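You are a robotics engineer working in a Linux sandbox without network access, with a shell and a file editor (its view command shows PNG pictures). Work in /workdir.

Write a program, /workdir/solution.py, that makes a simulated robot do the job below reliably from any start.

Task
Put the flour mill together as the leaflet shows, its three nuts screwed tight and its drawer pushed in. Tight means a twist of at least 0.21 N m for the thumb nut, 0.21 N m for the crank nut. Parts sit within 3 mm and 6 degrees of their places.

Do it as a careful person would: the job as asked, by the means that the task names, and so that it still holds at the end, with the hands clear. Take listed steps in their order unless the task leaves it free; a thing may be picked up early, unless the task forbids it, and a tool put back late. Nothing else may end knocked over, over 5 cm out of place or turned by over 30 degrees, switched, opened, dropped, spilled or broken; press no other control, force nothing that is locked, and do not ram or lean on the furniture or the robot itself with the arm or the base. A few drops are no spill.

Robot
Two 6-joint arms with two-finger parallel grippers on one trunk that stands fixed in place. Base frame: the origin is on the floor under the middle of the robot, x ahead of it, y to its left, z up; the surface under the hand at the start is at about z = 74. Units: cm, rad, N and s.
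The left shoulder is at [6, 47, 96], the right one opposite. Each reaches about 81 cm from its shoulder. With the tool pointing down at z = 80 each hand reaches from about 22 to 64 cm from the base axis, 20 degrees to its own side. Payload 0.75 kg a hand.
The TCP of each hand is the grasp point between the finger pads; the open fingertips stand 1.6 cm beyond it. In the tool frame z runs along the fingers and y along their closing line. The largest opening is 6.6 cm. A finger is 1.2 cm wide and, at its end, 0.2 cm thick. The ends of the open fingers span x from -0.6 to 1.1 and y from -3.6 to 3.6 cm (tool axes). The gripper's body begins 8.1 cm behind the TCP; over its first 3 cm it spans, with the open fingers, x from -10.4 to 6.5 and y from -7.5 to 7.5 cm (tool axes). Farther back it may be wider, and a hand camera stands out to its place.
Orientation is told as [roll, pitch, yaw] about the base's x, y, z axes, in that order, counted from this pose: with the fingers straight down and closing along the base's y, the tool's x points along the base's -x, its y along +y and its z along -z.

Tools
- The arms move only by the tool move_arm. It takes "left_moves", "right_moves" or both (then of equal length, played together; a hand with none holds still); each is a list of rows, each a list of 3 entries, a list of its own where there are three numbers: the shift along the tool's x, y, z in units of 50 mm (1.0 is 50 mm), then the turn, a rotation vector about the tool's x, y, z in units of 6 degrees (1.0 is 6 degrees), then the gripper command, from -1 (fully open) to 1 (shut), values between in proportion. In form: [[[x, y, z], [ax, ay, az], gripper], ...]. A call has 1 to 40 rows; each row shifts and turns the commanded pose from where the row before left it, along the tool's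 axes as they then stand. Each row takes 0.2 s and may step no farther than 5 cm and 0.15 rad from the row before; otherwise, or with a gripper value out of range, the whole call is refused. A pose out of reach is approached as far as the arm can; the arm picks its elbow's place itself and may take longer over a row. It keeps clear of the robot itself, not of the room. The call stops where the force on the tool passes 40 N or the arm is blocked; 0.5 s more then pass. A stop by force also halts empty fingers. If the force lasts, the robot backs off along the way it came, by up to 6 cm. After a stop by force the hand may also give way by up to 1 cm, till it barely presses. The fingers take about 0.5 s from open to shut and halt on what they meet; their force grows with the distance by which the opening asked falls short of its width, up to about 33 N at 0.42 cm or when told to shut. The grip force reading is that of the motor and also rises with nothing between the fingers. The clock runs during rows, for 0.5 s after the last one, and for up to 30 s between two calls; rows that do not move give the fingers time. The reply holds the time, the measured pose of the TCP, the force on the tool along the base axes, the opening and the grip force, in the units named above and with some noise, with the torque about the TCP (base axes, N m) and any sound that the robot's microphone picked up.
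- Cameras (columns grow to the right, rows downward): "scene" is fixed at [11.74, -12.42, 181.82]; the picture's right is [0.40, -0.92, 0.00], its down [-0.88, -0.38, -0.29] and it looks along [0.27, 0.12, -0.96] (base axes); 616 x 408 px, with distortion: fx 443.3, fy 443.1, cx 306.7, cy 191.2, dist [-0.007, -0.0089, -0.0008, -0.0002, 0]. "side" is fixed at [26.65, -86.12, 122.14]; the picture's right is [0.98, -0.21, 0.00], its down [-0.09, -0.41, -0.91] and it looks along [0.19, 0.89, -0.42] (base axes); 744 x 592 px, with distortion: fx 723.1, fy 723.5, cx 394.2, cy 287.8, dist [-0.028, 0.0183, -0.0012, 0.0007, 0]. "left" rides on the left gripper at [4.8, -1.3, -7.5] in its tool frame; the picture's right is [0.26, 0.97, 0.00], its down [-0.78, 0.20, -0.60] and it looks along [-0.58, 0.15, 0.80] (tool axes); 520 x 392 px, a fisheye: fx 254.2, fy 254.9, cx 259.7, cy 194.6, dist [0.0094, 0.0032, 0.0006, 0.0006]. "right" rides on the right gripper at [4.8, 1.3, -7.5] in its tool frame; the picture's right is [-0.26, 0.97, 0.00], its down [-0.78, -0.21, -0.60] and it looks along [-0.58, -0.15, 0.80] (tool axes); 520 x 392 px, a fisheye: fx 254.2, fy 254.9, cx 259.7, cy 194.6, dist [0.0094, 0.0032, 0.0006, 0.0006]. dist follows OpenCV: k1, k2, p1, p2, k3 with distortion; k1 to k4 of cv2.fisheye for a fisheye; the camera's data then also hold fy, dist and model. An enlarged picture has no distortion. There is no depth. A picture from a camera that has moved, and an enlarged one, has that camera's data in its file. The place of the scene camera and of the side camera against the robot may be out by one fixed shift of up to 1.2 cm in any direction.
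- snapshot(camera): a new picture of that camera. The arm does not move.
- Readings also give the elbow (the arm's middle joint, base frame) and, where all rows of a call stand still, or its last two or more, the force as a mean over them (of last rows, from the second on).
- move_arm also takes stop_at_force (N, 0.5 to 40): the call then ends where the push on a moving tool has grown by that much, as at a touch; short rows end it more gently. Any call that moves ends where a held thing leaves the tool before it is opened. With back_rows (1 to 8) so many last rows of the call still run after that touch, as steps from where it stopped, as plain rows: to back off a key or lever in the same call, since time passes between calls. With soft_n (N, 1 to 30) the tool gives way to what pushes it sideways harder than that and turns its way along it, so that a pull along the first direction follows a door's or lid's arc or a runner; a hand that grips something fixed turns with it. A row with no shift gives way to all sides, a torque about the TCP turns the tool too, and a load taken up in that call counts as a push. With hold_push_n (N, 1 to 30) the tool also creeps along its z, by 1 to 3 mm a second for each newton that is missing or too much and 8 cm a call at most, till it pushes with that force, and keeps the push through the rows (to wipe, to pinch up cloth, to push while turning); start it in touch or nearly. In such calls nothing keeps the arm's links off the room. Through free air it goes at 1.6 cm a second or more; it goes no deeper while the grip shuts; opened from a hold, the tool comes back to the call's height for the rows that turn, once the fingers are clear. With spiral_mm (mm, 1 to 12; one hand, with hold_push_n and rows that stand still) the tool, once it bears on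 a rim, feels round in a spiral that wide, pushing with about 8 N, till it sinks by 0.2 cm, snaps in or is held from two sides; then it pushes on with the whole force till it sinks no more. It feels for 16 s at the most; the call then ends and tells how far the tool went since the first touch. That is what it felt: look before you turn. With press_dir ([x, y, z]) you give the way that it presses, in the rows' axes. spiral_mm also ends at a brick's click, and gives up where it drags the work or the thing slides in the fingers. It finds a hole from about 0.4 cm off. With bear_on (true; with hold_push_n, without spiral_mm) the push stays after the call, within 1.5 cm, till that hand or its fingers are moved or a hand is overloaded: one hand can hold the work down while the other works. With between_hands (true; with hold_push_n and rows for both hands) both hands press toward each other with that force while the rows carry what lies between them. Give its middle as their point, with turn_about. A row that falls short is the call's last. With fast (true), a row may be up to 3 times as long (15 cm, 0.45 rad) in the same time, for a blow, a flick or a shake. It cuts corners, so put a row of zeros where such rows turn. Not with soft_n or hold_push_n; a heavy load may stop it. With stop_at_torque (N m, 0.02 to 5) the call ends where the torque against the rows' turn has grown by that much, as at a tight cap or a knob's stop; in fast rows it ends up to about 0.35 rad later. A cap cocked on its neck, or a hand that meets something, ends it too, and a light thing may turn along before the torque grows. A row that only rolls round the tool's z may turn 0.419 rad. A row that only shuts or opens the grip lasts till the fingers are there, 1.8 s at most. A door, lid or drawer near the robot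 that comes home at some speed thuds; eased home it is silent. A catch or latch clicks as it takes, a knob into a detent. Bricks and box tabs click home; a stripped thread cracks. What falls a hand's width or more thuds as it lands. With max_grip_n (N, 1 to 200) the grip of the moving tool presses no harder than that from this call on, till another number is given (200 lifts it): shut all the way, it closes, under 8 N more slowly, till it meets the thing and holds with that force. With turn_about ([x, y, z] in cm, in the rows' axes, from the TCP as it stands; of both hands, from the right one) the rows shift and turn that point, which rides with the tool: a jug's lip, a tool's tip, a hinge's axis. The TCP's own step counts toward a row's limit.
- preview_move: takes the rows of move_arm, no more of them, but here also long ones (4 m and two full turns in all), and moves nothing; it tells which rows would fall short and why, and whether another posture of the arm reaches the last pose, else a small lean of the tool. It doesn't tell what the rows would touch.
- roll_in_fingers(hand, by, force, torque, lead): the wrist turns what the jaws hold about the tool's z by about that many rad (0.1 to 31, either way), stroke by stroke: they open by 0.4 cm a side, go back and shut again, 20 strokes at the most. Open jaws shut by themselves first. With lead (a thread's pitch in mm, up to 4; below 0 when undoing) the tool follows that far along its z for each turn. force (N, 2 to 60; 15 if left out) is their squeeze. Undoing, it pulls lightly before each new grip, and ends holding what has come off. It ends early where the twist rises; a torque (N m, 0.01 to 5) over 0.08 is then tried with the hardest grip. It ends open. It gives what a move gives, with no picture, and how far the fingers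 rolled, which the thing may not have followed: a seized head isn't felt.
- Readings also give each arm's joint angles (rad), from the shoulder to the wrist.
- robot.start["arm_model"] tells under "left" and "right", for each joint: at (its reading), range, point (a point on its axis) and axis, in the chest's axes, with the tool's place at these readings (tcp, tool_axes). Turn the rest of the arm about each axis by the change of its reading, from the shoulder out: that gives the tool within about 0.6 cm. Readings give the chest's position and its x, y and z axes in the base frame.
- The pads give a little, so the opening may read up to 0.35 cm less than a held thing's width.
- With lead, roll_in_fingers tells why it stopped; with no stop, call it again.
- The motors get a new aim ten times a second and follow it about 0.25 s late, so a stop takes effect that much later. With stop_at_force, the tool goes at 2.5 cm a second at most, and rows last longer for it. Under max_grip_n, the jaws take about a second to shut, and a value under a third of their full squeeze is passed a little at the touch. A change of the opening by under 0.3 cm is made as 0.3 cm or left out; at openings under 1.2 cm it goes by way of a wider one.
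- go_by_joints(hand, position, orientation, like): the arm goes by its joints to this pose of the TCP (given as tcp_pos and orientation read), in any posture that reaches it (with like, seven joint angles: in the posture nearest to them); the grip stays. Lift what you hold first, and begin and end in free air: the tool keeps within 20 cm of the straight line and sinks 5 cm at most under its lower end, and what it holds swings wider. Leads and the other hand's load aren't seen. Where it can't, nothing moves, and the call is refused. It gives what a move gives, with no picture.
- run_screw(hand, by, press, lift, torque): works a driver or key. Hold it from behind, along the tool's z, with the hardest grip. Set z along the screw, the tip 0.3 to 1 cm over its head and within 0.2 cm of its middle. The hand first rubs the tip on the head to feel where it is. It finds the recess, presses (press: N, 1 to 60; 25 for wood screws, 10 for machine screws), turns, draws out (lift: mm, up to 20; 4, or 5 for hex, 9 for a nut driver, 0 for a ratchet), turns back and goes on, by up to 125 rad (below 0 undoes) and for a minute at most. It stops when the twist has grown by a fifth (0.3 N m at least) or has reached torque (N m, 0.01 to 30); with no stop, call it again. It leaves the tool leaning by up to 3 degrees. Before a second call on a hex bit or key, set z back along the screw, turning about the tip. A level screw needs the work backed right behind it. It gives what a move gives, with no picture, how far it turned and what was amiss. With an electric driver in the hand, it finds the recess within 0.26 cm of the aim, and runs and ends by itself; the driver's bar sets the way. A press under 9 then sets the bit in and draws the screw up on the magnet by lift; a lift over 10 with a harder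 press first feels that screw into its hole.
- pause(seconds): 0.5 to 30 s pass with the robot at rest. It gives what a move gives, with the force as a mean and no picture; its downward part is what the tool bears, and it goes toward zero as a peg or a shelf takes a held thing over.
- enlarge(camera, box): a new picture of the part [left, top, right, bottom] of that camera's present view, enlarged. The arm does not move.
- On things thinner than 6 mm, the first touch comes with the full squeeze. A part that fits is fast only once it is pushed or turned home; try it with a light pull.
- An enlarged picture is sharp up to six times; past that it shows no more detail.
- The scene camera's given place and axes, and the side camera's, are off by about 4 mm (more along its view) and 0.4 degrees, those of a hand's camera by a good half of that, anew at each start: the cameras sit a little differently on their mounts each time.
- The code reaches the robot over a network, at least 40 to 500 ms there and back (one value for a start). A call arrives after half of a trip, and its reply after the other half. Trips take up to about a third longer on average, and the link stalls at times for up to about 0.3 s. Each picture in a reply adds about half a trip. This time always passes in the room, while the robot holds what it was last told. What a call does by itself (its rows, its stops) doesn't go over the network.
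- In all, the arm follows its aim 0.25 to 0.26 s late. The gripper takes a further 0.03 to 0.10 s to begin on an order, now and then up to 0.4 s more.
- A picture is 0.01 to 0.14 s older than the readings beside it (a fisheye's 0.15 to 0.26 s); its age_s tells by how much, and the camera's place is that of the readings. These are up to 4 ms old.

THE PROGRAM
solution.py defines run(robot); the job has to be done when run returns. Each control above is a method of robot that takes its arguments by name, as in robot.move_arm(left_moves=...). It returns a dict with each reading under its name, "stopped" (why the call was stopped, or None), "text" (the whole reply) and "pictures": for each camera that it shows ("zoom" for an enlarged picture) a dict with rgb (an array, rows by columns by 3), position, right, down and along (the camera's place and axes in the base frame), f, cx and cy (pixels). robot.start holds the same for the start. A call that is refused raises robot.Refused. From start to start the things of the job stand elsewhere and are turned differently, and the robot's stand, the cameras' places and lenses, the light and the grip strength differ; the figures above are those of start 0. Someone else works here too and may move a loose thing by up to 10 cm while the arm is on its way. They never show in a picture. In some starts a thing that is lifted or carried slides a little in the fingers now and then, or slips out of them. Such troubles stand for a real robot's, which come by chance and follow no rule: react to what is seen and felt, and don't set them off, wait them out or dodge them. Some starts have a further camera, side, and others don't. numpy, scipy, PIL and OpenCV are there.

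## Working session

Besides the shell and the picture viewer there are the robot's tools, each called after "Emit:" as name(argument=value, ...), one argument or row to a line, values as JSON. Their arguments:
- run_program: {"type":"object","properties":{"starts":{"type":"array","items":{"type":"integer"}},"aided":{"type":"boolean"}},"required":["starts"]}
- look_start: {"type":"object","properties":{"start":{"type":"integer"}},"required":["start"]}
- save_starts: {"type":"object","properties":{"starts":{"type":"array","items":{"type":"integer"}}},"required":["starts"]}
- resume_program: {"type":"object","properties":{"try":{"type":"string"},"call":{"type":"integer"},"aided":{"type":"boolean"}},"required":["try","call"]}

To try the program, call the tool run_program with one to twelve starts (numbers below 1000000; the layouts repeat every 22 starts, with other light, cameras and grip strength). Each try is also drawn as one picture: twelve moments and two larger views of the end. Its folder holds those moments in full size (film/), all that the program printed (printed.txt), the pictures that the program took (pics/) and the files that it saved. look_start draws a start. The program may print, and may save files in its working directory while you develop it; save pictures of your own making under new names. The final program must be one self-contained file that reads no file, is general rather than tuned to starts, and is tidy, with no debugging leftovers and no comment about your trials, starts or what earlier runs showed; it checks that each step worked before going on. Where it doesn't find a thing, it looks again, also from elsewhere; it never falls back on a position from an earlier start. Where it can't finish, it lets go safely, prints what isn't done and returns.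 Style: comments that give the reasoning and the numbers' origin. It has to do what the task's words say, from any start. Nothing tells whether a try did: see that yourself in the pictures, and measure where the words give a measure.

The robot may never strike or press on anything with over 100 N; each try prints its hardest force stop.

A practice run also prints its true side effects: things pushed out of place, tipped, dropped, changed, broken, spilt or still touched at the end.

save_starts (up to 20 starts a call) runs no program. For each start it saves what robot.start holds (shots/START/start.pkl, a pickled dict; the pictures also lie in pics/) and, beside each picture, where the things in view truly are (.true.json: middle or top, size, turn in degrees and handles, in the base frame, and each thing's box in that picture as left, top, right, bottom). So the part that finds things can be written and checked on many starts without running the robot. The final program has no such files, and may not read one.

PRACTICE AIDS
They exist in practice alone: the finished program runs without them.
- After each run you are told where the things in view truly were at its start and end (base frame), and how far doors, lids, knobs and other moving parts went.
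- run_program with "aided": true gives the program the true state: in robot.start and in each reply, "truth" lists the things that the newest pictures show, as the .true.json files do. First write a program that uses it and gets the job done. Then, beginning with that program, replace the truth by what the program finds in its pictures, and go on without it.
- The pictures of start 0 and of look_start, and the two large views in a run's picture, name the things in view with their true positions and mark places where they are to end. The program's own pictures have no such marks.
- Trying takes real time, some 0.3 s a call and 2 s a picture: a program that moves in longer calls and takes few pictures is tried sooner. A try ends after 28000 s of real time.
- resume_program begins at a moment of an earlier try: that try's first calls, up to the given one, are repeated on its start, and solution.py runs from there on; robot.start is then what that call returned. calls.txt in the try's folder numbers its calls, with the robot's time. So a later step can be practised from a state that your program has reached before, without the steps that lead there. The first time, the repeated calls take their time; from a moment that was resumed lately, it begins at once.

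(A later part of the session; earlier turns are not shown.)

```bash
cd /workdir; cat src/50_arm.py src/70_paths.py
```

```text
# ---------------------------------------------------------------------------
# An arm. Its angles here are: waist (azimuth), upper arm (from the vertical),
# elbow's bend, forearm's roll, wrist's bend and the tool's roll.
# ---------------------------------------------------------------------------

# Links, the upper arm's crook and the joints' ranges are those of robot.start["arm_model"].
LINKS, CROOK = np.array([30.585, 30.0, 19.973]), 0.197
# Elbow and wrist keep a little bent: stretched out they could not take up the sag.
LEAST = np.array([-2.9, -1.5, 0.25, -2.9, 0.25, -2.95])
MOST = np.array([2.9, 1.38, 2.8, 2.9, 2.13, 2.95])
# A joint stops short of its aim by its sag and its friction (rad, and rad per N m of weight).
SAG = np.array([0, 2.03, 1.65, 8.0, 2.0, 0]) / 1000
STICK = np.array([2.5, 4.6, 3.5, 2.3, 3.0, 2.3]) / 1000
STICK_BY_LOAD = np.array([0, 1.0, 0.55, 0, 0, 0]) / 1000
STIFFNESS = np.array([43, 265, 227, 10.4, 37, 10.4])       # N m per rad, from how the tool yields
# The hidden error: joint offsets, flex under weight, link lengths, shoulder, tool, and a rest
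# that changes with the posture.
HIDDEN = np.concatenate([np.array([1.2, 0.8, 0.8, 2.5, 2.5, 3.0]) * DEG, [0.0005, 0.002, 0.005], [0.15, 0.15],
                         sigmas(0.4, 0.3), sigmas(0.04, 0.12), sigmas(0.07, 0.15)])


LATTICE = np.array(list(itertools.product(range(-3, 4), repeat=3)), float)


def turn_y(a):
    c, s = math.cos(a), math.sin(a)
    return np.array([[c, 0, s], [0, 1, 0], [-s, 0, c]])


def turn_z(a):
    c, s = math.cos(a), math.sin(a)
    return np.array([[c, -s, 0], [s, c, 0], [0, 0, 1]])


def chain(q, links=LINKS):
    """Seen from the shoulder: the tool's pose, and a point on each joint and its axis."""
    waist = turn_z(q[0])
    forearm = waist @ turn_y(q[1] + q[2])
    rolled = forearm @ turn_z(q[3])
    R = rolled @ turn_y(q[4]) @ turn_z(q[5])
    elbow = links[0] * (waist @ turn_y(q[1]))[:, 2]
    wrist = elbow + links[1] * forearm[:, 2]
    return (pose(wrist + links[2] * R[:, 2], R), np.array([0 * UP, 0 * UP, elbow, wrist, wrist, wrist]),
            np.array([UP, waist[:, 1], waist[:, 1], forearm[:, 2], rolled[:, 1], R[:, 2]]))


def unchain(T, links=LINKS):
    """The angles for a pose seen from the shoulder, and how far it lies out of reach."""
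    x, y, z = T[:3, 3] - links[2] * T[:3, 2]
    span = math.sqrt(x * x + y * y + z * z)
    bend = math.acos(min(1.0, max(-1.0, (span ** 2 - links[0] ** 2 - links[1] ** 2) / (2 * links[0] * links[1]))))
    upper = math.atan2(math.hypot(x, y), z) - math.atan2(links[1] * math.sin(bend), links[0] + links[1] * math.cos(bend))
    waist = math.atan2(y, x)
    R = (turn_z(waist) @ turn_y(upper + bend)).T @ T[:3, :3]
    q = [waist, upper, bend, math.atan2(R[1, 2], R[0, 2]), math.atan2(math.hypot(R[0, 2], R[1, 2]), R[2, 2]),
         math.atan2(R[2, 1], -R[2, 0])]
    return np.array(q), max(0.0, span - links[0] - links[1])


def joint_slopes(q, point=(0, 0, 0)):
    """How each joint moves a point of the tool and turns the tool, in the room's axes."""
    T, points, axes = chain(q)
    return np.concatenate([np.cross(axes, apply(T, point) - points).T, axes.T])


def weight_torques(q):
    """N m on each joint from upper arm, forearm and hand, taken as three point masses (kg)."""
    T, points, axes = chain(q)
    torques = np.zeros(6)
    for mass, place, n in ((0.93, 0.74 * points[2], 2), (1.14, 0.47 * points[2] + 0.53 * points[3], 4),
                           (0.96, apply(T, (-2, 0, -10)), 6)):
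        lever = place - points[:n]
        torques[:n] += 0.0981 * mass * (lever[:, 0] * axes[:n, 1] - lever[:, 1] * axes[:n, 0])
    return torques


def play(q):
    """The least and the most by which the commands can lead the joints without moving them."""
    torques = weight_torques(q)
    friction = STICK + STICK_BY_LOAD * np.abs(torques)
    return -SAG * torques - friction, -SAG * torques + friction


def link_mesh(q):
    """Upper arm and forearm as square beams, seen from the shoulder."""
    _, points, axes = chain(q)
    mesh = Mesh()
    for a, b in ((points[1], points[2]), (points[2], points[3])):
        across = np.array([axes[1], np.cross(unit(b - a), axes[1])])
        mesh.hull([end + 4 * np.array(corner) @ across for end in (a, b + 4 * unit(b - a))
                   for corner in itertools.product((-1, 1), repeat=2)])
    return mesh


class Arm:
    """Knows where its tool truly is, and drives it there in spite of sag and friction."""

    def __init__(self, robot, belief, side):
        self.robot, self.belief, self.side = robot, belief, side
        self.sign = 1 if side == "left" else -1
        self.shoulder = np.array([6.0, 47.0 * self.sign, 96.0])
        self.hidden = np.zeros(len(HIDDEN))
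        self.index = belief.add(self, HIDDEN)
        self.q = None
        self.take(robot.start)
        self.aim = self.q.copy()          # the angles that the motors aim at, as far as they can be told
        self.opening = WIDEST
        self.held = None
        self.moving = False
        self.palm = palm_mesh(-1.3 * self.sign)
        self.palm_cloud = self.palm.cloud(0.8)

    # --- what is known

    def take(self, reply):
        self.reply = reply
        self.gap = reply[self.side + "_finger_gap"]
        self.read(pose(reply[self.side + "_tcp_pos"], from_rpy(reply[self.side + "_orientation"])))

    def read(self, told):
        q = unchain(shifted(told, -self.shoulder))[0]
        if self.q is not None:  # the farther the arm goes, the less of the unexplained error stays
            keep = math.exp(-norm(q - self.q) ** 1.5 / 0.5)
            rest, cov = self.index[-6:], self.belief.cov
            self.hidden[-6:] *= keep
            cov[rest] *= keep
            cov[:, rest] *= keep
            cov[rest, rest] += (1 - keep ** 2) * HIDDEN[-6:] ** 2
        self.q, self._pose = q, None

    def nudge(self, change):
        self.hidden += change
        self._pose = None

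    def loosen(self, spread):
        self.belief.cov[self.index[-6:], self.index[-6:]] += np.square(spread)

    def _errors(self, q):
        h = self.hidden
        bent = h[:6].copy()
        bent[[1, 2, 4]] += h[6:9] * (weight_torques(q)[[1, 2, 4]] - (9, 5, 0))
        return bent, LINKS + (h[9], h[10], 0), pose(self.shoulder) @ twist(h[11:17]), twist(h[17:23] + h[23:])

    def pose_at(self, q):
        bent, links, shoulder, tool = self._errors(q)
        return shoulder @ chain(q + bent, links)[0] @ tool

    @property
    def pose(self):
        if self._pose is None:
            self._pose = self.pose_at(self.q)
        return self._pose

    def slopes(self):
        T, points, _ = chain(self.q + self.hidden[:6])
        back = T[:3, :3].T
        joints = np.kron(np.eye(2), back) @ joint_slopes(self.q + self.hidden[:6])
        links = np.pad(back @ unit([points[2], points[3] - points[2]]).T, ((0, 3), (0, 0)))
        J = np.zeros((6, len(self.belief.cov)))
        J[:, self.index] = np.hstack([joints, joints[:, [1, 2, 4]] * (weight_torques(self.q)[[1, 2, 4]] - (9, 5, 0)),
                                      links, adjoint(inverse(T)), np.eye(6), np.eye(6)])
        return J

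    def angles_for(self, T, slack=0.0):
        """The readings at which the tool truly has this pose, or None if they are out of range."""
        q = unchain(shifted(T, -self.shoulder))[0]
        bent, links, shoulder, tool = self._errors(q)
        q, beyond = unchain(inverse(shoulder) @ T @ inverse(tool), links)
        q = q - self._errors(q - bent)[0]
        return None if beyond or (q < LEAST - slack).any() or (q > MOST + slack).any() else q

    def need(self, T):
        q = self.angles_for(T, 0.09)
        if q is None:
            raise Trouble(f"a pose is out of the {self.side} arm's reach")
        return q

    # --- moving

    def row(self, shift=(0, 0, 0), turn=(0, 0, 0)):
        return [[float(v) / 5 for v in shift], [float(v) / (6 * DEG) for v in turn],
                float(np.clip(1 - 2 * self.opening / WIDEST, -1, 1))]

    def rows_to(self, aims):
        rows, here = [], chain(self.aim)[0]
        for aim in aims:
            goal = chain(aim)[0]
            whole = untwist(inverse(here) @ goal)
            for left in range(int(max(norm(whole[:3]) / 4.8, norm(whole[3:]) / 0.145)) + 1, 0, -1):
                step = between(here, goal, 1 / left)
                rows.append(self.row(*untwist(inverse(here) @ step).reshape(2, 3)))
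                here = step
        self.aim = np.array(aims[-1])
        return rows

    def aims_for(self, path):
        """The commands that bring the joints along these angles; a joint that is to stay keeps its own."""
        aims, aim, before = [], self.aim, self.q
        for q in path:
            least, most = play(q)
            aim, before = np.where(q > before, q + most, np.where(q < before, q + least, aim)), q
            aims.append(aim)
        return aims

    def send(self, rows, **options):
        self.moving = True
        for first in range(0, len(rows), 40):
            self.take(self.robot.move_arm(**{self.side + "_moves": rows[first:first + 40]}, **options))
            why = self.reply["stopped"]
            if why:
                self.rest()
                raise Trouble(f"the {self.side} arm was stopped: {why}")

    def settle(self):
        """A picture is up to 0.26 s older than its readings, so the arm has to have stood for that long."""
        if self.moving:
            self.moving = False
            self.take(self.robot.pause(seconds=0.5))
            self.loosen(sigmas(0.02, 0.05))

    def learn(self, before, expected, share):
        """In free air, joints that end elsewhere than expected tell where their motors truly aim."""
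        self.aim = self.aim + share * (expected != before) * (self.q - expected)
        self.aim = np.clip(self.aim, *(self.q + edge for edge in play(self.q)))

    def follow(self, path, free=True, push=None, point=(0, 0, 0)):
        """Go along a list of angles, and push with this force (N, in the room's axes) at a point of the tool."""
        before, aims = self.q, self.aims_for(path)
        if push is not None:
            aims = [aim + push @ joint_slopes(q, point)[:3] / 100 / STIFFNESS for aim, q in zip(aims, path)]
        self.send(self.rows_to(aims))
        if free:
            self.learn(before, path[-1], 0.9)

    def relax(self):
        """Take the push off, so that the hand does not spring forward as it opens."""
        self.send(self.rows_to([np.clip(self.aim, *(self.q + edge for edge in play(self.q)))]))

    def rest(self):
        """Command the pose at which the arm stands, after a call that left its command unknown."""
        self.aim = self.q + np.mean(play(self.q), 0)
        T = shifted(chain(self.aim)[0], self.shoulder)
        a = self.aim * (-self.sign, 1, 1, -self.sign, 1, -self.sign)
        self.take(self.robot.go_by_joints(hand=self.side, position=T[:3, 3].tolist(), orientation=to_rpy(T),
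                                          like=[a[0], a[1] - CROOK, 0.0, a[2] + CROOK, a[3], a[4], a[5]]))

    def line(self, goal, step=1.0, start=None):
        """The angles along the straight way to a pose, `step` cm to a row."""
        start = self.pose if start is None else start
        whole = untwist(inverse(start) @ goal)
        n = int(max(norm(whole[:3]) / step, norm(whole[3:]) / (0.05 * step))) + 1
        return [self.need(between(start, goal, k / n)) for k in range(1, n + 1)]

    def miss(self, goal, point):
        """How far a point of the tool, and the tool's axes, are from the goal; in the room's axes."""
        return np.concatenate([apply(goal, point) - apply(self.pose, point),
                               rot_vector(goal[:3, :3] @ self.pose[:3, :3].T)])

    def shift_rows(self, steps):
        """Rows that shift the command by these steps in the room, and do not turn it."""
        T = chain(self.aim)[0]
        self.aim = unchain(shifted(T, np.sum(steps, 0)))[0]
        return [self.row(step @ T[:3, :3]) for step in np.asarray(steps, float)]

    def inch(self, way, point, free=True):
        """Move a point of the tool a short way, to about 0.3 mm.

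        The robot takes turns of the tool in steps of 0.01 rad, which throws the joints off by a
        millimetre or two. So this only shifts the command, by what the joints' friction calls for.
        Returns how far the point has stayed behind.
        """
        before, start = self.q, apply(self.pose, point)
        least, most = play(before)
        J = joint_slopes(before, point)[:3]
        by_shift = np.linalg.inv(joint_slopes(self.aim))[:, :3]
        best = np.array(way, float)
        for reach in (0.25, 0.12, 0.06, 0.03, 0.012):
            trials = best + reach * LATTICE
            aims = self.aim + trials @ by_shift.T
            ends = np.clip(before, aims - most, aims - least)
            cost = (np.square(((ends - before) @ J.T - way) * (1, 1, 0.35)).sum(1)
                    + 0.002 * np.square(trials - way).sum(1))
            best, expected = trials[cost.argmin()], ends[cost.argmin()]
        n = int(norm(best) / 0.4) + 1
        self.send(self.shift_rows([best / n] * n))
        if free:
            self.learn(before, expected, 0.6)
        return start + J @ (expected - before) - apply(self.pose, point)

    def grip(self, opening, **options):
        self.opening = min(opening, WIDEST)
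        self.send([self.row()] * 2, **options)
# ---------------------------------------------------------------------------
# Keeping clear
# ---------------------------------------------------------------------------

def link_spine(arm, q):
    """Points along forearm and wrist; the links lie within LINK_RADIUS of them."""
    T, points, _ = chain(q)
    return arm.shoulder + np.concatenate([np.linspace(points[2], points[3], 9), [apply(T, (0, 0, -17))]])


LINK_RADIUS = 4.2
BALL = unit([v for v in itertools.product((-1, 0, 1), repeat=3) if any(v)])


def body_cloud(arm, q, gap):
    T = arm.pose_at(q)
    return np.concatenate([apply(T, arm.palm_cloud), apply(T, finger_cloud(round(gap, 1))),
                           (link_spine(arm, q)[:, None] + LINK_RADIUS * BALL).reshape(-1, 3)])


class Space:
    """What one arm must keep clear of, as things stand now."""

    def __init__(self, world, arm, without=(), also=()):
        self.arm = arm
        clouds = [apply(t.pose, t.cloud) for t in world.things if t.known and t.parent is not arm and t not in without]
        other = world.other(arm)
        if other not in without:
            clouds.append(body_cloud(other, other.q, other.gap))
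        self.tree = cKDTree(np.concatenate([*clouds, *also, world.fence, [(0, 0, 0)]]))

    def room(self, points, most=4.0):
        return min(most, float(self.tree.query(points, distance_upper_bound=most)[0].min()))

    def hand_room(self, T, q, gap, load=None, most=4.0, low=0.0):
        """The least distance from the arm, and from its load (points in the tool's axes), to anything.

        Fingertips that are meant to go near what a part stands on are counted as `low` higher.
        """
        body = apply(T, self.arm.palm_cloud)
        fingers = finger_cloud(round(gap, 1))
        rest = apply(T, fingers) + np.outer(np.clip(1 + fingers[:, 2] / 1.5, 0, 1), low * UP)
        if load is not None:
            rest = np.concatenate([rest, apply(T, load)])
        return min(self.room(np.concatenate([body, rest]), most), body[:, 2].min() - TABLE,
                   self.room(link_spine(self.arm, q), most + LINK_RADIUS) - LINK_RADIUS,
                   2 * (rest[:, 2].min() - TABLE) + 0.5)


def joint_line(a, b):
    """Angles from a to b, in rows that move the tool by 3 cm and 0.13 rad at most."""
    J = joint_slopes((a + b) / 2) @ (b - a)
    n = int(max(norm(J[:3]) / 3.0, norm(J[3:]) / 0.13, np.abs(b - a).max() / 0.13)) + 1
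    return list(np.linspace(a, b, n + 1)[1:])


def ways_out(arm, space, T, gap, load):
    """Straight ways up, or back along the fingers and up, that lose no room: (length, list of angles)."""
    first = arm.angles_for(T, 0.15)
    if first is None:
        first = arm.q
    least = space.hand_room(T, first, gap, load)
    ways = [(0.0, [first], least)]
    inward = unit((arm.shoulder - T[:3, 3]) * (1, 1, 0))
    for direction, after in ((UP, UP), (UP, unit(UP + inward)), (-T[:3, 2], UP), (-T[:3, 2], unit(UP + inward))):
        path, here = [first], T
        for k in range(1, 15):
            here = shifted(here, 2.0 * (direction if k <= 3 else after))
            q = arm.angles_for(here, 0.05)
            room = space.hand_room(here, q, gap, load) if q is not None else -1
            if room < min(least - 0.25, 1.5) or room < 0.15:
                break
            path = path + [q]
            if k % 2 == 0 or k == 1:
                ways.append((2.0 * k, path, room))
    return ways


def route(world, arm, goal):
    """Angles that lead the arm and its load to the goal with room to spare."""
    space = Space(world, arm)
    load = apply(arm.held.local, arm.held.cloud) if arm.held else None
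    arm.need(goal)
    outs, ins = (ways_out(arm, space, T, arm.gap, load) for T in (arm.pose, goal))
    pairs = sorted(itertools.product(outs, ins), key=lambda pair: pair[0][0] + pair[1][0])

    def clear(path, least):
        order = sorted(range(len(path)), key=lambda k: abs(k - len(path) / 2) % 4)
        return all(space.hand_room(arm.pose_at(path[k]), path[k], arm.gap, load, least + 0.1) >= least for k in order)

    for least, over in ((2.0, False), (2.0, True), (1.0, False), (1.0, True), (0.4, False)):
        for (_, out, room_a), (_, into, room_b) in pairs:
            if min(room_a, room_b) < least:
                continue
            middle = joint_line(out[-1], into[-1])
            if over:  # by way of a posture that is drawn in and up
                via = (out[-1] + into[-1]) / 2 + (0, -0.5, 0.15, 0, 0, 0)
                middle = joint_line(out[-1], via) + joint_line(via, into[-1])
            if clear(middle, least):
                return out[1:] + middle + into[-2::-1]
    raise Trouble(f"no clear way for the {arm.side} arm")


def travel(world, arm, goal):
    """Go to a pose in free air; the last stretch is slowed, so that the arm ends as in a short move."""
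    path = route(world, arm, goal)
    before = path[-2] if len(path) > 1 else arm.q
    arm.follow(path[:-1] + [before + share * (path[-1] - before) for share in (0.55, 0.85, 1)])


def rest_pose(arm):
    """Drawn in at the arm's own side: clear of the other arm, and of the scene camera's view of the table."""
    return pose((23, 50 * arm.sign, 108), tool_axes(0.2 * arm.sign, 0))


def park(world, *arms):
    for arm in sorted(arms, key=lambda arm: -arm.pose[2, 3]):
        if norm(arm.pose[:3, 3] - rest_pose(arm)[:3, 3]) > 4:
            travel(world, arm, rest_pose(arm))
```

```bash
cd /workdir; cat src/75_parts.py src/80_hands.py
```

```text
# ---------------------------------------------------------------------------
# The parts, and how they are held
# ---------------------------------------------------------------------------

def pinches(spot, tilts, headings=range(0, 360, 15)):
    """Holds across a part, the fingers' lowest corner level with `spot`: {name: (tool's pose, toll)}.

    A tilted hand reaches farther, and its camera sees the part's foot; the best tilt comes first.
    The more it is tilted, the farther ahead the corner goes, or a round part would be squeezed out.
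    """
    holds = {}
    for heading, tilt in itertools.product(headings, tilts):
        R = tool_axes(heading * DEG, tilt * DEG)
        corner = apply(flat(*spot, heading * DEG), (tilt / 70 - 0.49, 0, 0))
        holds[heading, tilt] = pose(corner - R @ CORNER, R), 0.15 * tilts.index(tilt)
    return holds


def wall_pinches():
    """The hopper is too wide for the hand: one finger goes inside its funnel, along the wall's slope."""
    holds = {}
    for roll, swing in itertools.product((90, -90), (0, 20, -20)):
        R = tool_axes(0, 35.5 * DEG, roll * DEG) @ rot((0, swing * DEG, 0))
        holds[roll, swing] = pose((-3.28, 0, 3.4) - R @ (PAD_X, 0, TIP), R), abs(swing) / 50
    return holds


# fold: in how many turns a part looks the same; width: between the fingers.
Kind = collections.namedtuple("Kind", "mesh fold width holds")
ROUND = 24
KINDS = {
    "base": Kind(base_mesh, 1, 0, {}),
    "board": Kind(board_mesh, 2, 0, {}),
    "leaflet": Kind(leaflet_mesh, 1, 0, {}),
    "bushing": Kind(bushing_mesh, ROUND, 2.6, pinches((0, 0, 1.17), (35, 42, 25, 15), (0,))),
    "spindle": Kind(spindle_mesh, 4, 1.0, pinches((0, 0, 7.8), (42, 35, 50, 25))),
    "burr": Kind(burr_mesh, 4, 2.4, pinches((0, 0, 2.3), (35, 42, 48))),
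    "housing": Kind(housing_mesh, 2, 5.8, pinches((0, 0, 2.6), (42, 35, 48))),
    "hopper": Kind(hopper_mesh, ROUND, 0.5, wall_pinches()),
    "spacer": Kind(spacer_mesh, ROUND, 1.6, pinches((0, 0, 6.1), (42, 35, 50, 25), (0,))),
    "bridge": Kind(bridge_mesh, 2, 3.0, pinches((0, 0, 0.1), (35, 25, 42, 15), (0,))),
    "crank": Kind(crank_mesh, 1, 1.3, pinches((2.3, 0, 1.0), (30, 36, 22, 42, 12), (0,))),
    "thumb nut": Kind(thumb_nut_mesh, ROUND, 2.7, pinches((0.05, 0, 0.42), (35, 42, 25, 15), (0,))),
    "crank nut": Kind(crank_nut_mesh, 8, 2.9, pinches((0.05, 0.02, 1.3), (35, 42, 25, 15), (22.5,))),
    "drawer": Kind(drawer_mesh, 1, 5.8, pinches((0, -0.6, 2.9), (35, 25, 42, 12), (90, 270))),
}
HOVER = 6.0      # from this far back along the fingers the hand's camera has a part in the middle of its view


def hand_on(kind, hold):
    """The tool's pose in the axes of a part that it holds."""
    return KINDS[kind].holds[hold][0]


def open_for(kind):
    return min(KINDS[kind].width + 1.5, WIDEST)


def backed(T, by):
    return T @ pose((0, 0, -by))


def ease(arm, space, poses, gap):
    """How well the hand fares in these poses: 0 at best, None where it cannot be."""
    path = []
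    for T in poses:
        path.append(arm.angles_for(T))
        if path[-1] is None:
            return None
    room = 2.0
    for T, q in zip(poses, path):
        room = min(room, space.hand_room(T, q, gap, most=2.0, low=1.0))
        if room < 0.45:
            return None
    q = np.array(path)
    strain = (max(0.0, 0.7 - q[:, 2].min()) * 3 + max(0.0, 0.7 - q[:, 4].min()) * 3
              + 0.2 * np.abs(q[:, 3]).max() ** 2 + 0.05 * np.abs(q[:, 5]).max() ** 2)
    return -strain - (2.0 - room) ** 2 / 2


@functools.lru_cache(None)
def holds(kind):
    """The holds at which the hand is clear of the rest of the part."""
    own = cKDTree(KINDS[kind].mesh().cloud(0.3))
    hand = np.concatenate([finger_cloud(open_for(kind)), palm_mesh(1.3).cloud(0.8), palm_mesh(-1.3).cloud(0.8)])
    return [hold for hold in KINDS[kind].holds
            if own.query(apply(hand_on(kind, hold), hand), distance_upper_bound=1)[0].min() > 0.25]


def turns(fold):
    return [k * 2 * math.pi / fold for k in range(fold)]


def options(world, arm, thing, T, clear, fold=None):
    """For each hold, the best ease of it where the thing has the pose T, and the thing's turn for that.

    The hand has to come and go along its fingers, and to carry the thing along the shift `clear`.
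    """
    space, found, tried = Space(world, arm, without=(thing, world.other(arm))), {}, {}
    for hold, turn in itertools.product(holds(thing.kind), turns(fold or KINDS[thing.kind].fold)):
        hand = spun(T, turn) @ hand_on(thing.kind, hold)
        key = tuple(np.round(hand[:3].ravel(), 3))
        if key not in tried:
            poses = [hand, backed(hand, HOVER / 2), backed(hand, HOVER), shifted(hand, clear / 2), shifted(hand, clear)]
            tried[key] = ease(arm, space, poses, open_for(thing.kind))
        if tried[key] is not None:
            found[hold] = max(found.get(hold, (-np.inf,)), (tried[key] - KINDS[thing.kind].holds[hold][1], turn))
    return found
# ---------------------------------------------------------------------------
# Taking a part, and putting it in its place
# ---------------------------------------------------------------------------

# By how much a part may have moved unseen, a little or much: in the fingers, or over the table.
SLID = (sigmas(0.12, 2), sigmas(0.5, 8))
PUSHED = (sigmas((0.3, 0.3, 0.01), (0.05, 0.05, 4)), sigmas((1.5, 1.5, 0.01), (0.05, 0.05, 15)))
PAD = (PAD_X, 0, TIP)
LIFT = 3.0 * UP      # frees a part from its peg or hole on the board


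def slips(arm):
    """The ways in which a held part may have slid: most readily it pivots about the line between the pads."""
    A = adjoint(inverse(arm.held.local) @ pose(PAD))
    return (SLID[0], A @ np.diag(sigmas((0.1, 0.03, 0.1), (1.5, 8, 1.5)) ** 2) @ A.T, SLID[1])


def survey(world, arm, within=34):
    """The hand camera's whole view. The things in it tell where the hand truly is."""
    picture = world.shoot(arm.side)
    near = [t for t in world.things if t.known and t.parent is None and norm(t.pose[:3, 3] - arm.pose[:3, 3]) < within]
    return picture, {t: world.see(picture, t, PUSHED[:1]) for t in sorted(near, key=lambda t: -t.mesh.radius)}


def inspect(world, arm, thing, border=0.8):
    """Have a close look at a thing that is not in the hand; if it is on the mill, at the mill first."""
    picture = world.close_up(arm.side, thing, border=border)
    if thing.parent is None:
        return world.see(picture, thing, PUSHED)
    world.see(picture, world.base, PUSHED[:1])
    return world.see(picture, thing, SLID)


def confirm(world, arm, thing, border=0.8):
    if not inspect(world, arm, thing, border):
        thing.known = False
        raise Trouble(f"the {thing.kind} is not where it was")


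def close_in(arm, goal, within=0.1):
    for _ in range(4):
        way = arm.miss(goal, PAD)[:3]
        if norm(way) < within:
            break
        arm.inch(way, PAD)


def reach_for(world, arm, thing, hand, opening):
    """Bring the open fingers around a thing; `hand` is the tool's pose in its axes."""
    arm.grip(opening)
    travel(world, arm, backed(thing.pose @ hand, HOVER))
    survey(world, arm)
    confirm(world, arm, thing, 1.5)
    arm.follow(arm.line(backed(thing.pose @ hand, 2.0)))
    confirm(world, arm, thing)
    arm.follow(arm.line(backed(thing.pose @ hand, 0.6), 0.5))
    close_in(arm, thing.pose @ hand)


def has_width(arm, width):
    """The pads give, so the opening may read up to 0.35 cm less than the width."""
    return -0.38 < arm.gap - width < 0.3


def shut_on(arm, thing, width):
    opening = arm.opening
    arm.grip(0)
    if not has_width(arm, width):
        arm.grip(opening)
        raise Trouble(f"the fingers missed the {thing.kind}")


def pick(world, arm, thing, hold, lift=LIFT):
    reach_for(world, arm, thing, hand_on(thing.kind, hold), open_for(thing.kind))
    shut_on(arm, thing, KINDS[thing.kind].width)
    thing.hang_on(arm)
    thing.loosen(SLID[0])
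    arm.held = thing
    arm.follow(arm.line(shifted(arm.pose, lift), 0.6), free=False)
    if not world.look(arm.side, thing, slips(arm)):
        raise Trouble(f"the {thing.kind} is not seen in the hand")


def withdraw(arm, opening):
    arm.grip(opening)
    arm.follow(arm.line(backed(arm.pose, 3.0), 0.6), free=False)


def let_go(world, arm, parent):
    """Open the fingers and draw them back; True if the part is then seen."""
    thing, arm.held = arm.held, None
    thing.hang_on(parent)
    thing.loosen(SLID[0])
    withdraw(arm, open_for(thing.kind))
    return inspect(world, arm, thing)


class Way:
    """The straight way on which a held part comes to its seat, a pose in the base's axes.

    Heights are counted from the seat along the z of `axes`, which is up for all but the drawer.
    """

    def __init__(self, world, arm, seat, axes=np.eye(4)):
        self.world, self.arm, self.held, self.seat, self.axes = world, arm, arm.held, seat, axes
        self.aside = np.zeros(3)

    @property
    def frame(self):
        return self.world.base.pose @ self.seat @ self.axes

    def part_at(self, height, aside=0.0):
        x, y, turn = self.aside + aside
        return self.frame @ flat(x, y, height, turn) @ inverse(self.axes)

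    def hand_at(self, height, aside=0.0):
        return self.part_at(height, aside) @ inverse(self.held.local)

    @property
    def offset(self):
        return untwist(inverse(self.part_at(0) @ self.axes) @ self.held.pose @ self.axes)

    @property
    def height(self):
        return self.offset[2]

    def is_open(self, *heights):
        """Whether the hand, as it holds the part now, can be at these heights."""
        space = Space(self.world, self.arm)
        poses = [self.hand_at(height) for height in heights]
        path = [self.arm.angles_for(T, 0.05) for T in poses]
        return all(q is not None and space.hand_room(T, q, self.arm.gap, low=1.0) > 0.3 for T, q in zip(poses, path))

    def along(self, path, free=False, push=0.0):
        self.arm.follow(path, free, -push * self.frame[:3, 2], self.held.local[:3, 3])

    def go(self, height, free=False, push=0.0):
        self.along(self.arm.line(self.hand_at(height), 0.6), free, push)

    def inch(self, height, free=False):
        if norm(self.offset[3:]) > 1.0 * DEG:  # shifts alone let the hand's tilt drift
            return self.go(height, free)
        self.arm.inch(self.part_at(height)[:3, 3] - self.held.pose[:3, 3], self.held.local[:3, 3], free)

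    def sink(self, low, step, most):
        """Lower the part to this height, pushing with up to `most` N; False where it is held up."""
        push = 0.0
        while self.height > low + 0.1:
            before = self.height
            goal = max(before - step, low - 0.15)
            if push or before - goal > 0.5:
                self.go(goal, push=push)
            else:
                self.inch(goal)
            note('      sink %.2f -> %.2f push %.0f' % (before, goal, push), self.offset[:3], self.offset[3:] / DEG, self.arm.reply[self.arm.side + "_ft_force"])
            if before - self.height < 0.3 * (before - goal):
                if push >= most:
                    return False
                push += 1.5
        return True

    def wiggle(self, reach, turn):
        """Rub the part about on what holds it up; True if it has sunk."""
        before, t = self.height, np.linspace(0, 2 * math.pi, 25)[1:]
        asides = np.c_[reach * np.sin(3 * t), reach * np.sin(4 * t), turn * np.sin(2 * t)]
        self.along([self.arm.need(self.hand_at(before - 0.1, aside)) for aside in asides], push=2.0)
        note('      wiggle', self.offset[:3], self.offset[3:] / DEG)
        return self.height < before - 0.2

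    def sight(self, gate):
        """Look at the held part and at the mill, near where they meet."""
        world, held = self.world, self.held
        spots = np.concatenate([apply(held.pose, held.cloud[::5]),
                                apply(self.part_at(gate), block((-1, 1), (-1, 1), (-1, 0)))])
        picture = world.shoot(self.arm.side, spots, 0.6)
        held.loosen(sigmas(0.02, 0.3))
        if not world.see(picture, held, slips(self.arm)):
            raise Trouble(f"the {held.kind} is not seen in the hand")
        world.see(picture, world.base, PUSHED[:1])
        for thing in world.all("spindle"):
            if thing.parent is world.base:
                world.see(picture, thing)

    def approach(self, gate):
        """Come from anywhere to 1 cm before the first narrow place."""
        world, arm = self.world, self.arm
        travel(world, arm, self.hand_at(gate + 2.5))
        if not survey(world, arm)[1].get(world.base):
            confirm(world, arm, world.base)
        self.sight(gate)
        self.go(gate + 1.0, free=True)


# Where a part is held up again and again, the aim is moved about by a little (cm, cm, rad).
DITHER = [(0, 0, 0), (0.07, 0, 0.05), (-0.07, 0, -0.05), (0, 0.07, 0), (0, -0.07, 0.09), (0.14, 0, -0.09),
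          (-0.14, 0, 0), (0, 0.14, 0.05), (0, -0.14, -0.05)]


def edge_down(way, gate, free):
    """Look from just above a narrow place, and close in on it."""
    way.sight(gate)
    for _ in range(2):
        if way.height > gate + 0.4:
            way.inch(max(way.height - 0.35, gate + 0.2), free)
            note('      over', way.offset[:3], way.offset[3:] / DEG)


def work_down(way, low, step, most):
    """Lower the part to this height. Where it is held up: wiggle it, or lift it, look and try again."""
    for aside in DITHER:
        if way.sink(low, step, most) or way.wiggle(0.15, 0.07) and way.sink(low, step, most):
            way.aside = np.zeros(3)
            return
        stop, way.aside = way.height, np.array(aside)
        note('   blocked at', stop)
        way.go(stop + 1.2)
        way.go(stop + 0.8)
        edge_down(way, stop, False)
    raise Trouble(f"the {way.held.kind} does not go on")


def pass_gates(way, gates):
    """Bring the part through its gates, the heights at which its foot meets a narrow place."""
    for gate in gates:
        if way.height > gate - 0.3:
            note('  gate', gate)
            work_down(way, gate + 0.9, 1.5, 6.0)
            edge_down(way, gate, gate == gates[0] and way.height > gate + 0.5)
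            work_down(way, gate - 0.3, 0.3, 1.5)
```

```bash
cd /workdir; cat src/82_plan.py src/88_base.py
```

```text
# ---------------------------------------------------------------------------
# Which arm, and which hold
# ---------------------------------------------------------------------------

Plan = collections.namedtuple("Plan", "ease arm hold here there")   # here, there: the part's turns


def best_plan(here, there):
    """From each arm's options at two places, the best way from the one to the other, or None."""
    plans = [Plan(here[arm][hold][0] + there[arm][hold][0], arm, hold, here[arm][hold][1], there[arm][hold][1])
             for arm in here for hold in here[arm] if hold in there[arm]]
    return max(plans, key=lambda plan: plan.ease, default=None)


def both(world, thing, T, clear=LIFT, fold=None):
    return {arm: options(world, arm, thing, T, clear, fold) for arm in world.arms}


def take(world, thing, plan, lift=LIFT):
    park(world, world.other(plan.arm))
    thing.relabel(plan.here)
    note('  take', thing.kind, plan.arm.side, plan.hold, round(plan.ease, 2), round(plan.here / DEG), round(plan.there / DEG))
    pick(world, plan.arm, thing, plan.hold, lift)


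def free_places(world, thing, keep_off=()):
    """Upright poses on the bare table with room for the fingers, the nearest to both arms first."""
    others = [apply(t.pose, t.cloud) for t in world.things if t.known and t is not thing] + list(keep_off)
    taken = cKDTree(np.concatenate(others)[:, :2])
    fold = KINDS[thing.kind].fold
    yaws = [0.0] if fold == ROUND else np.arange(0, 360 / fold, 30) * DEG
    places = []
    for x, y in sorted(itertools.product(np.arange(28, 56, 3.0), np.arange(-42, 43, 3.0)),
                       key=lambda spot: math.hypot(spot[0] - 34, 0.6 * spot[1])):
        for yaw in yaws:
            T = flat(x, y, TABLE, yaw) @ pose(-thing.mesh.middle * (1, 1, 0))
            points = apply(T, thing.cloud[::4])[:, :2]
            if world.on_table(points) and taken.query(points, distance_upper_bound=3)[0].min() > 2.5:
                places.append(T)
    return places


def put_down(world, arm, place):
    """Set the held part on the table, feeling for it."""
    thing, way = arm.held, Way(world, arm, inverse(world.base.pose) @ place)
    travel(world, arm, way.hand_at(2.0))
    survey(world, arm)
    world.look(arm.side, thing, slips(arm))
    way.go(0.7, free=True)
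    way.sink(-0.6, 0.3, 0.0)
    let_go(world, arm, None)
    thing.reset(None, flat(*thing.pose[:2, 3], TABLE, yaw_of(thing.pose)), PUSHED[0])
    confirm(world, arm, thing)


def set_aside(world, thing, there=None, keep_off=()):
    """Move a part to a free place from which it can go on with one of the options `there`."""
    here, found = both(world, thing, thing.pose), []
    places = free_places(world, thing, keep_off)
    for place in places[::max(1, len(places) * len(holds(thing.kind)) * KINDS[thing.kind].fold // 6000)]:
        midway = both(world, thing, place)
        first, second = best_plan(here, midway), best_plan(midway, there or midway)
        if first and second:
            found.append((first.ease + second.ease, first, place))
            if len(found) == 12:
                break
    if not found:
        raise Trouble(f"no hand can get at the {thing.kind}")
    _, plan, place = max(found, key=lambda choice: choice[0])
    note('  aside', thing.kind, place[:2, 3], round(yaw_of(place) / DEG))
    take(world, thing, plan)
    put_down(world, plan.arm, spun(place, plan.there))


def fetch(world, thing, goal, clear, fold=None):
    """Pick the part up in a hold that also suits its goal. Returns the arm, and the part's turn there.

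    A part that lies the wrong way, or by the wrong arm, is first set down elsewhere.
    """
    there = both(world, thing, goal, clear, fold)
    if not any(there.values()):
        raise Trouble(f"no hand can reach the {thing.kind}'s place")
    for _ in range(3):
        plan = best_plan(both(world, thing, thing.pose), there)
        if plan:
            take(world, thing, plan)
            return plan.arm, plan.there
        set_aside(world, thing, there)
    raise Trouble(f"no hand can take the {thing.kind} to its place")
# ---------------------------------------------------------------------------
# Moving the base. It is too heavy to lift, but slides when led by a stud.
# ---------------------------------------------------------------------------

STUD_HOLDS = pinches((0, 0, PLATE_TOP + 2.5), (42, 35, 50))
FOOT = np.array([(x, y, 0) for x in np.linspace(-8.5, 8.5, 18) for y in np.linspace(-6.2, 6.2, 13)])
RUN_IN = np.array([(x, y, 0) for x in np.linspace(-4, 4, 9) for y in np.linspace(-22, -7, 16)])  # the drawer's


def crowded(thing, points, room):
    """Whether the thing, as far as it is lower than the mill, comes this near to points on the table."""
    cloud = apply(thing.pose, thing.cloud)
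    cloud = cloud[cloud[:, 2] < TABLE + 8]
    return cKDTree(cloud[:, :2]).query(points[:, :2], distance_upper_bound=room)[0].min() < room


def awkwardness(world, T):
    """How badly the base stands at T: mostly the cm by which the work lies beyond easy reach."""
    def far(arm, x):
        return norm((apply(T, (x, 0, 0)) - arm.shoulder)[:2])

    # With the hand tilted, an arm works well up to 70 cm from its shoulder, and just manages 73.
    feeder = min(world.arms, key=lambda arm: norm(arm.shoulder - world.all("spindle")[0].pose[:3, 3]))
    over = sum(max(0.0, far(arm, 0) - 69.5) for arm in world.arms)
    over += max(0.0, far(feeder, -STUD_X) - 72.5, far(feeder, STUD_X) - 72.5)
    # The drawer has to be pushed away from a shoulder, over a clear table.
    facing = max(unit((T[:3, 3] - arm.shoulder) * (1, 1, 0)) @ T[:3, 1] for arm in world.arms)
    blocked = any(crowded(t, apply(T, RUN_IN), 1.0) for t in world.things if t.kind in ("board", "leaflet"))
    return over + 40 * max(0.0, 0.6 - facing) + 20 * blocked


def base_moves(T):
    """Shifts along the studs' line by the leading stud, and turns about one stud by the other: (stud, poses)."""
    for side in (-1, 1):
        for length in range(2, 13):
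            yield side * STUD_X, [T @ pose((side * d, 0, 0)) for d in arc(0, length, 1.5)]
        for angle in np.arange(30, 121, 15) * DEG:
            for turn in (angle, -angle):
                yield side * STUD_X, [T @ flat(-side * STUD_X, 0, 0, a) @ pose((side * STUD_X, 0, 0)) for a in arc(0, turn, 0.15)]


def stud_hold(world, stud, path, without):
    """The best (ease, arm, hand) to lead the base along. The pads would slip, so the stud has to go the way they close."""
    motion = unit(apply(inverse(path[0]) @ path[1], (stud, 0, 0)) - (stud, 0, 0))
    plans = []
    for arm in world.arms:
        now, later = (Space(world, arm, without=(world.other(arm), *without, *more)) for more in ((), (world.base,)))
        for hand, toll in STUD_HOLDS.values():
            hand = shifted(hand, (stud, 0, 0))
            if abs(hand[:3, 1] @ motion) > 0.85:
                eases = [ease(arm, now, [path[0] @ hand, backed(path[0] @ hand, HOVER)], 4.0),
                         ease(arm, later, [T @ hand for T in path] + [backed(path[-1] @ hand, 3.0)], 4.0)]
                if None not in eases:
                    plans.append((min(eases) - toll + 8 * (abs(hand[:3, 1] @ motion) - 1), arm, hand))
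    return max(plans, key=lambda plan: plan[0], default=None)


def drag(world, arm, hand, path):
    base = world.base
    park(world, world.other(arm))
    reach_for(world, arm, base, hand, 4.0)
    shut_on(arm, base, 0.65)
    start, push = base.pose @ inverse(path[0]), 4.0
    for before, after in zip(path, path[1:]):
        goal = start @ after @ hand
        forward = unit(apply(after @ hand, PAD) - apply(before @ hand, PAD))
        while True:
            arm.follow(arm.line(goal, 0.6), False, push * forward, PAD)
            behind = arm.miss(goal, PAD)[:3] @ forward
            note('   drag', round(push), round(behind, 2), arm.gap, arm.reply[arm.side + "_ft_force"])
            push += float(np.clip(3 * behind, -3, 4))
            if behind < 0.8:
                break
            if push > 30 or not has_width(arm, 0.65):
                raise Trouble("the base does not slide")
    arm.relax()
    base.reset(None, flat(*(arm.pose @ inverse(hand))[:2, 3], TABLE, yaw_of(start @ path[-1])), PUSHED[1])
    withdraw(arm, 4.0)


def place_base(world):
    """Where the base stands too far off for one arm, or with its opening turned away, move it first."""
    base = world.base
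    for _ in range(6):
        now, choices = awkwardness(world, base.pose), []
        for stud, path in base_moves(base.pose):
            swept = np.concatenate([apply(T, FOOT) for T in path[1:]])
            # A move has to be worth its trouble, and the more so for each part that is in its way.
            gain = now - awkwardness(world, path[-1]) - 1.2 - 0.1 * len(path)
            if gain > 0 and world.on_table(apply(path[-1], FOOT)[:, :2]):
                inside = [t for t in world.things if t is not base and crowded(t, swept, 0.8)]
                if all(KINDS[t.kind].holds for t in inside):
                    choices.append((gain - 0.7 * len(inside), stud, path, inside, swept))
        for gain, stud, path, inside, swept in sorted(choices, key=lambda choice: -choice[0]):
            plan = stud_hold(world, stud, path, inside) if gain > 0 else None
            if plan:
                break
        else:
            return
        note('base move', round(now, 1), round(gain, 1), stud, path[-1][:2, 3], round(yaw_of(path[-1]) / DEG), [t.kind for t in inside], plan[1].side)
        if inside:
            set_aside(world, inside[0], keep_off=[swept])
        else:
            drag(world, plan[1], plan[2], path)
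            park(world, plan[1])
            base.known = False
            find_all(world)
```

```bash
cd /workdir; sleep 120; for i in 1 2 3 4 5 6 7 8 9 10; do echo; grep -v guess logs/tf_$i.txt; done; cat dev/layouts.py
```

```text
===== 1
   leaflet [ 64.88 -17.37  74.  ] -90.03959774447726
  common [ 0.11 -0.32  0.  ] time 42 pictures 22

===== 2
   leaflet [ 63.86 -26.65  74.  ] -89.70238549844014
  common [-0.99  0.09  0.  ] time 50 pictures 19

===== 3



===== 6
   board [39.45 20.61 74.  ] 95.6621384803967
  common [-0.43 -0.07 -0.  ] time 40 pictures 23
  OFF leaflet [-1.96 -0.05  0.  ] 0

===== 7
   leaflet [ 66.64 -11.72  74.  ] -83.9909938884044
  common [ 0.41  0.72 -0.  ] time 49 pictures 39
  OFF crank [ 0.4  -0.29 -0.  ] 1

===== 8


import sys; sys.path.insert(0,'/workdir/dev')
from lib import *
def truth_of(s):
    seen={}
    for f in sorted(glob.glob(f'/workdir/shots/{s}/pics/*.true.json')):
        d=json.load(open(f)); d=d if isinstance(d,list) else d.get('things',d)
        for t in d: seen[(t['name'],tuple(t['centre']))]=t
    return list(seen.values())
if __name__=='__main__':
    for s in range(22):
        tr=truth_of(s); out=[]
        for k in ('base','board','housing','hopper','crank','drawer','thumb nut'):
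            for t in tr:
                if NAMES.get(t['name'])==k: out.append('%s(%d,%d%s)'%(k[:3],t['centre'][0],t['centre'][1],',%d'%t['yaw'] if k in('base','housing','crank','drawer') else ''))
        st=pickle.load(open(f'/workdir/shots/{s}/start.pkl','rb'))
        print(s,' '.join(out),'side' if 'side' in st['pictures'] else '')grep: logs/tf_4.txt: No such file or directory
grep: logs/tf_5.txt: No such file or directory
grep: logs/tf_9.txt: No such file or directory
grep: logs/tf_10.txt: No such file or directory
```

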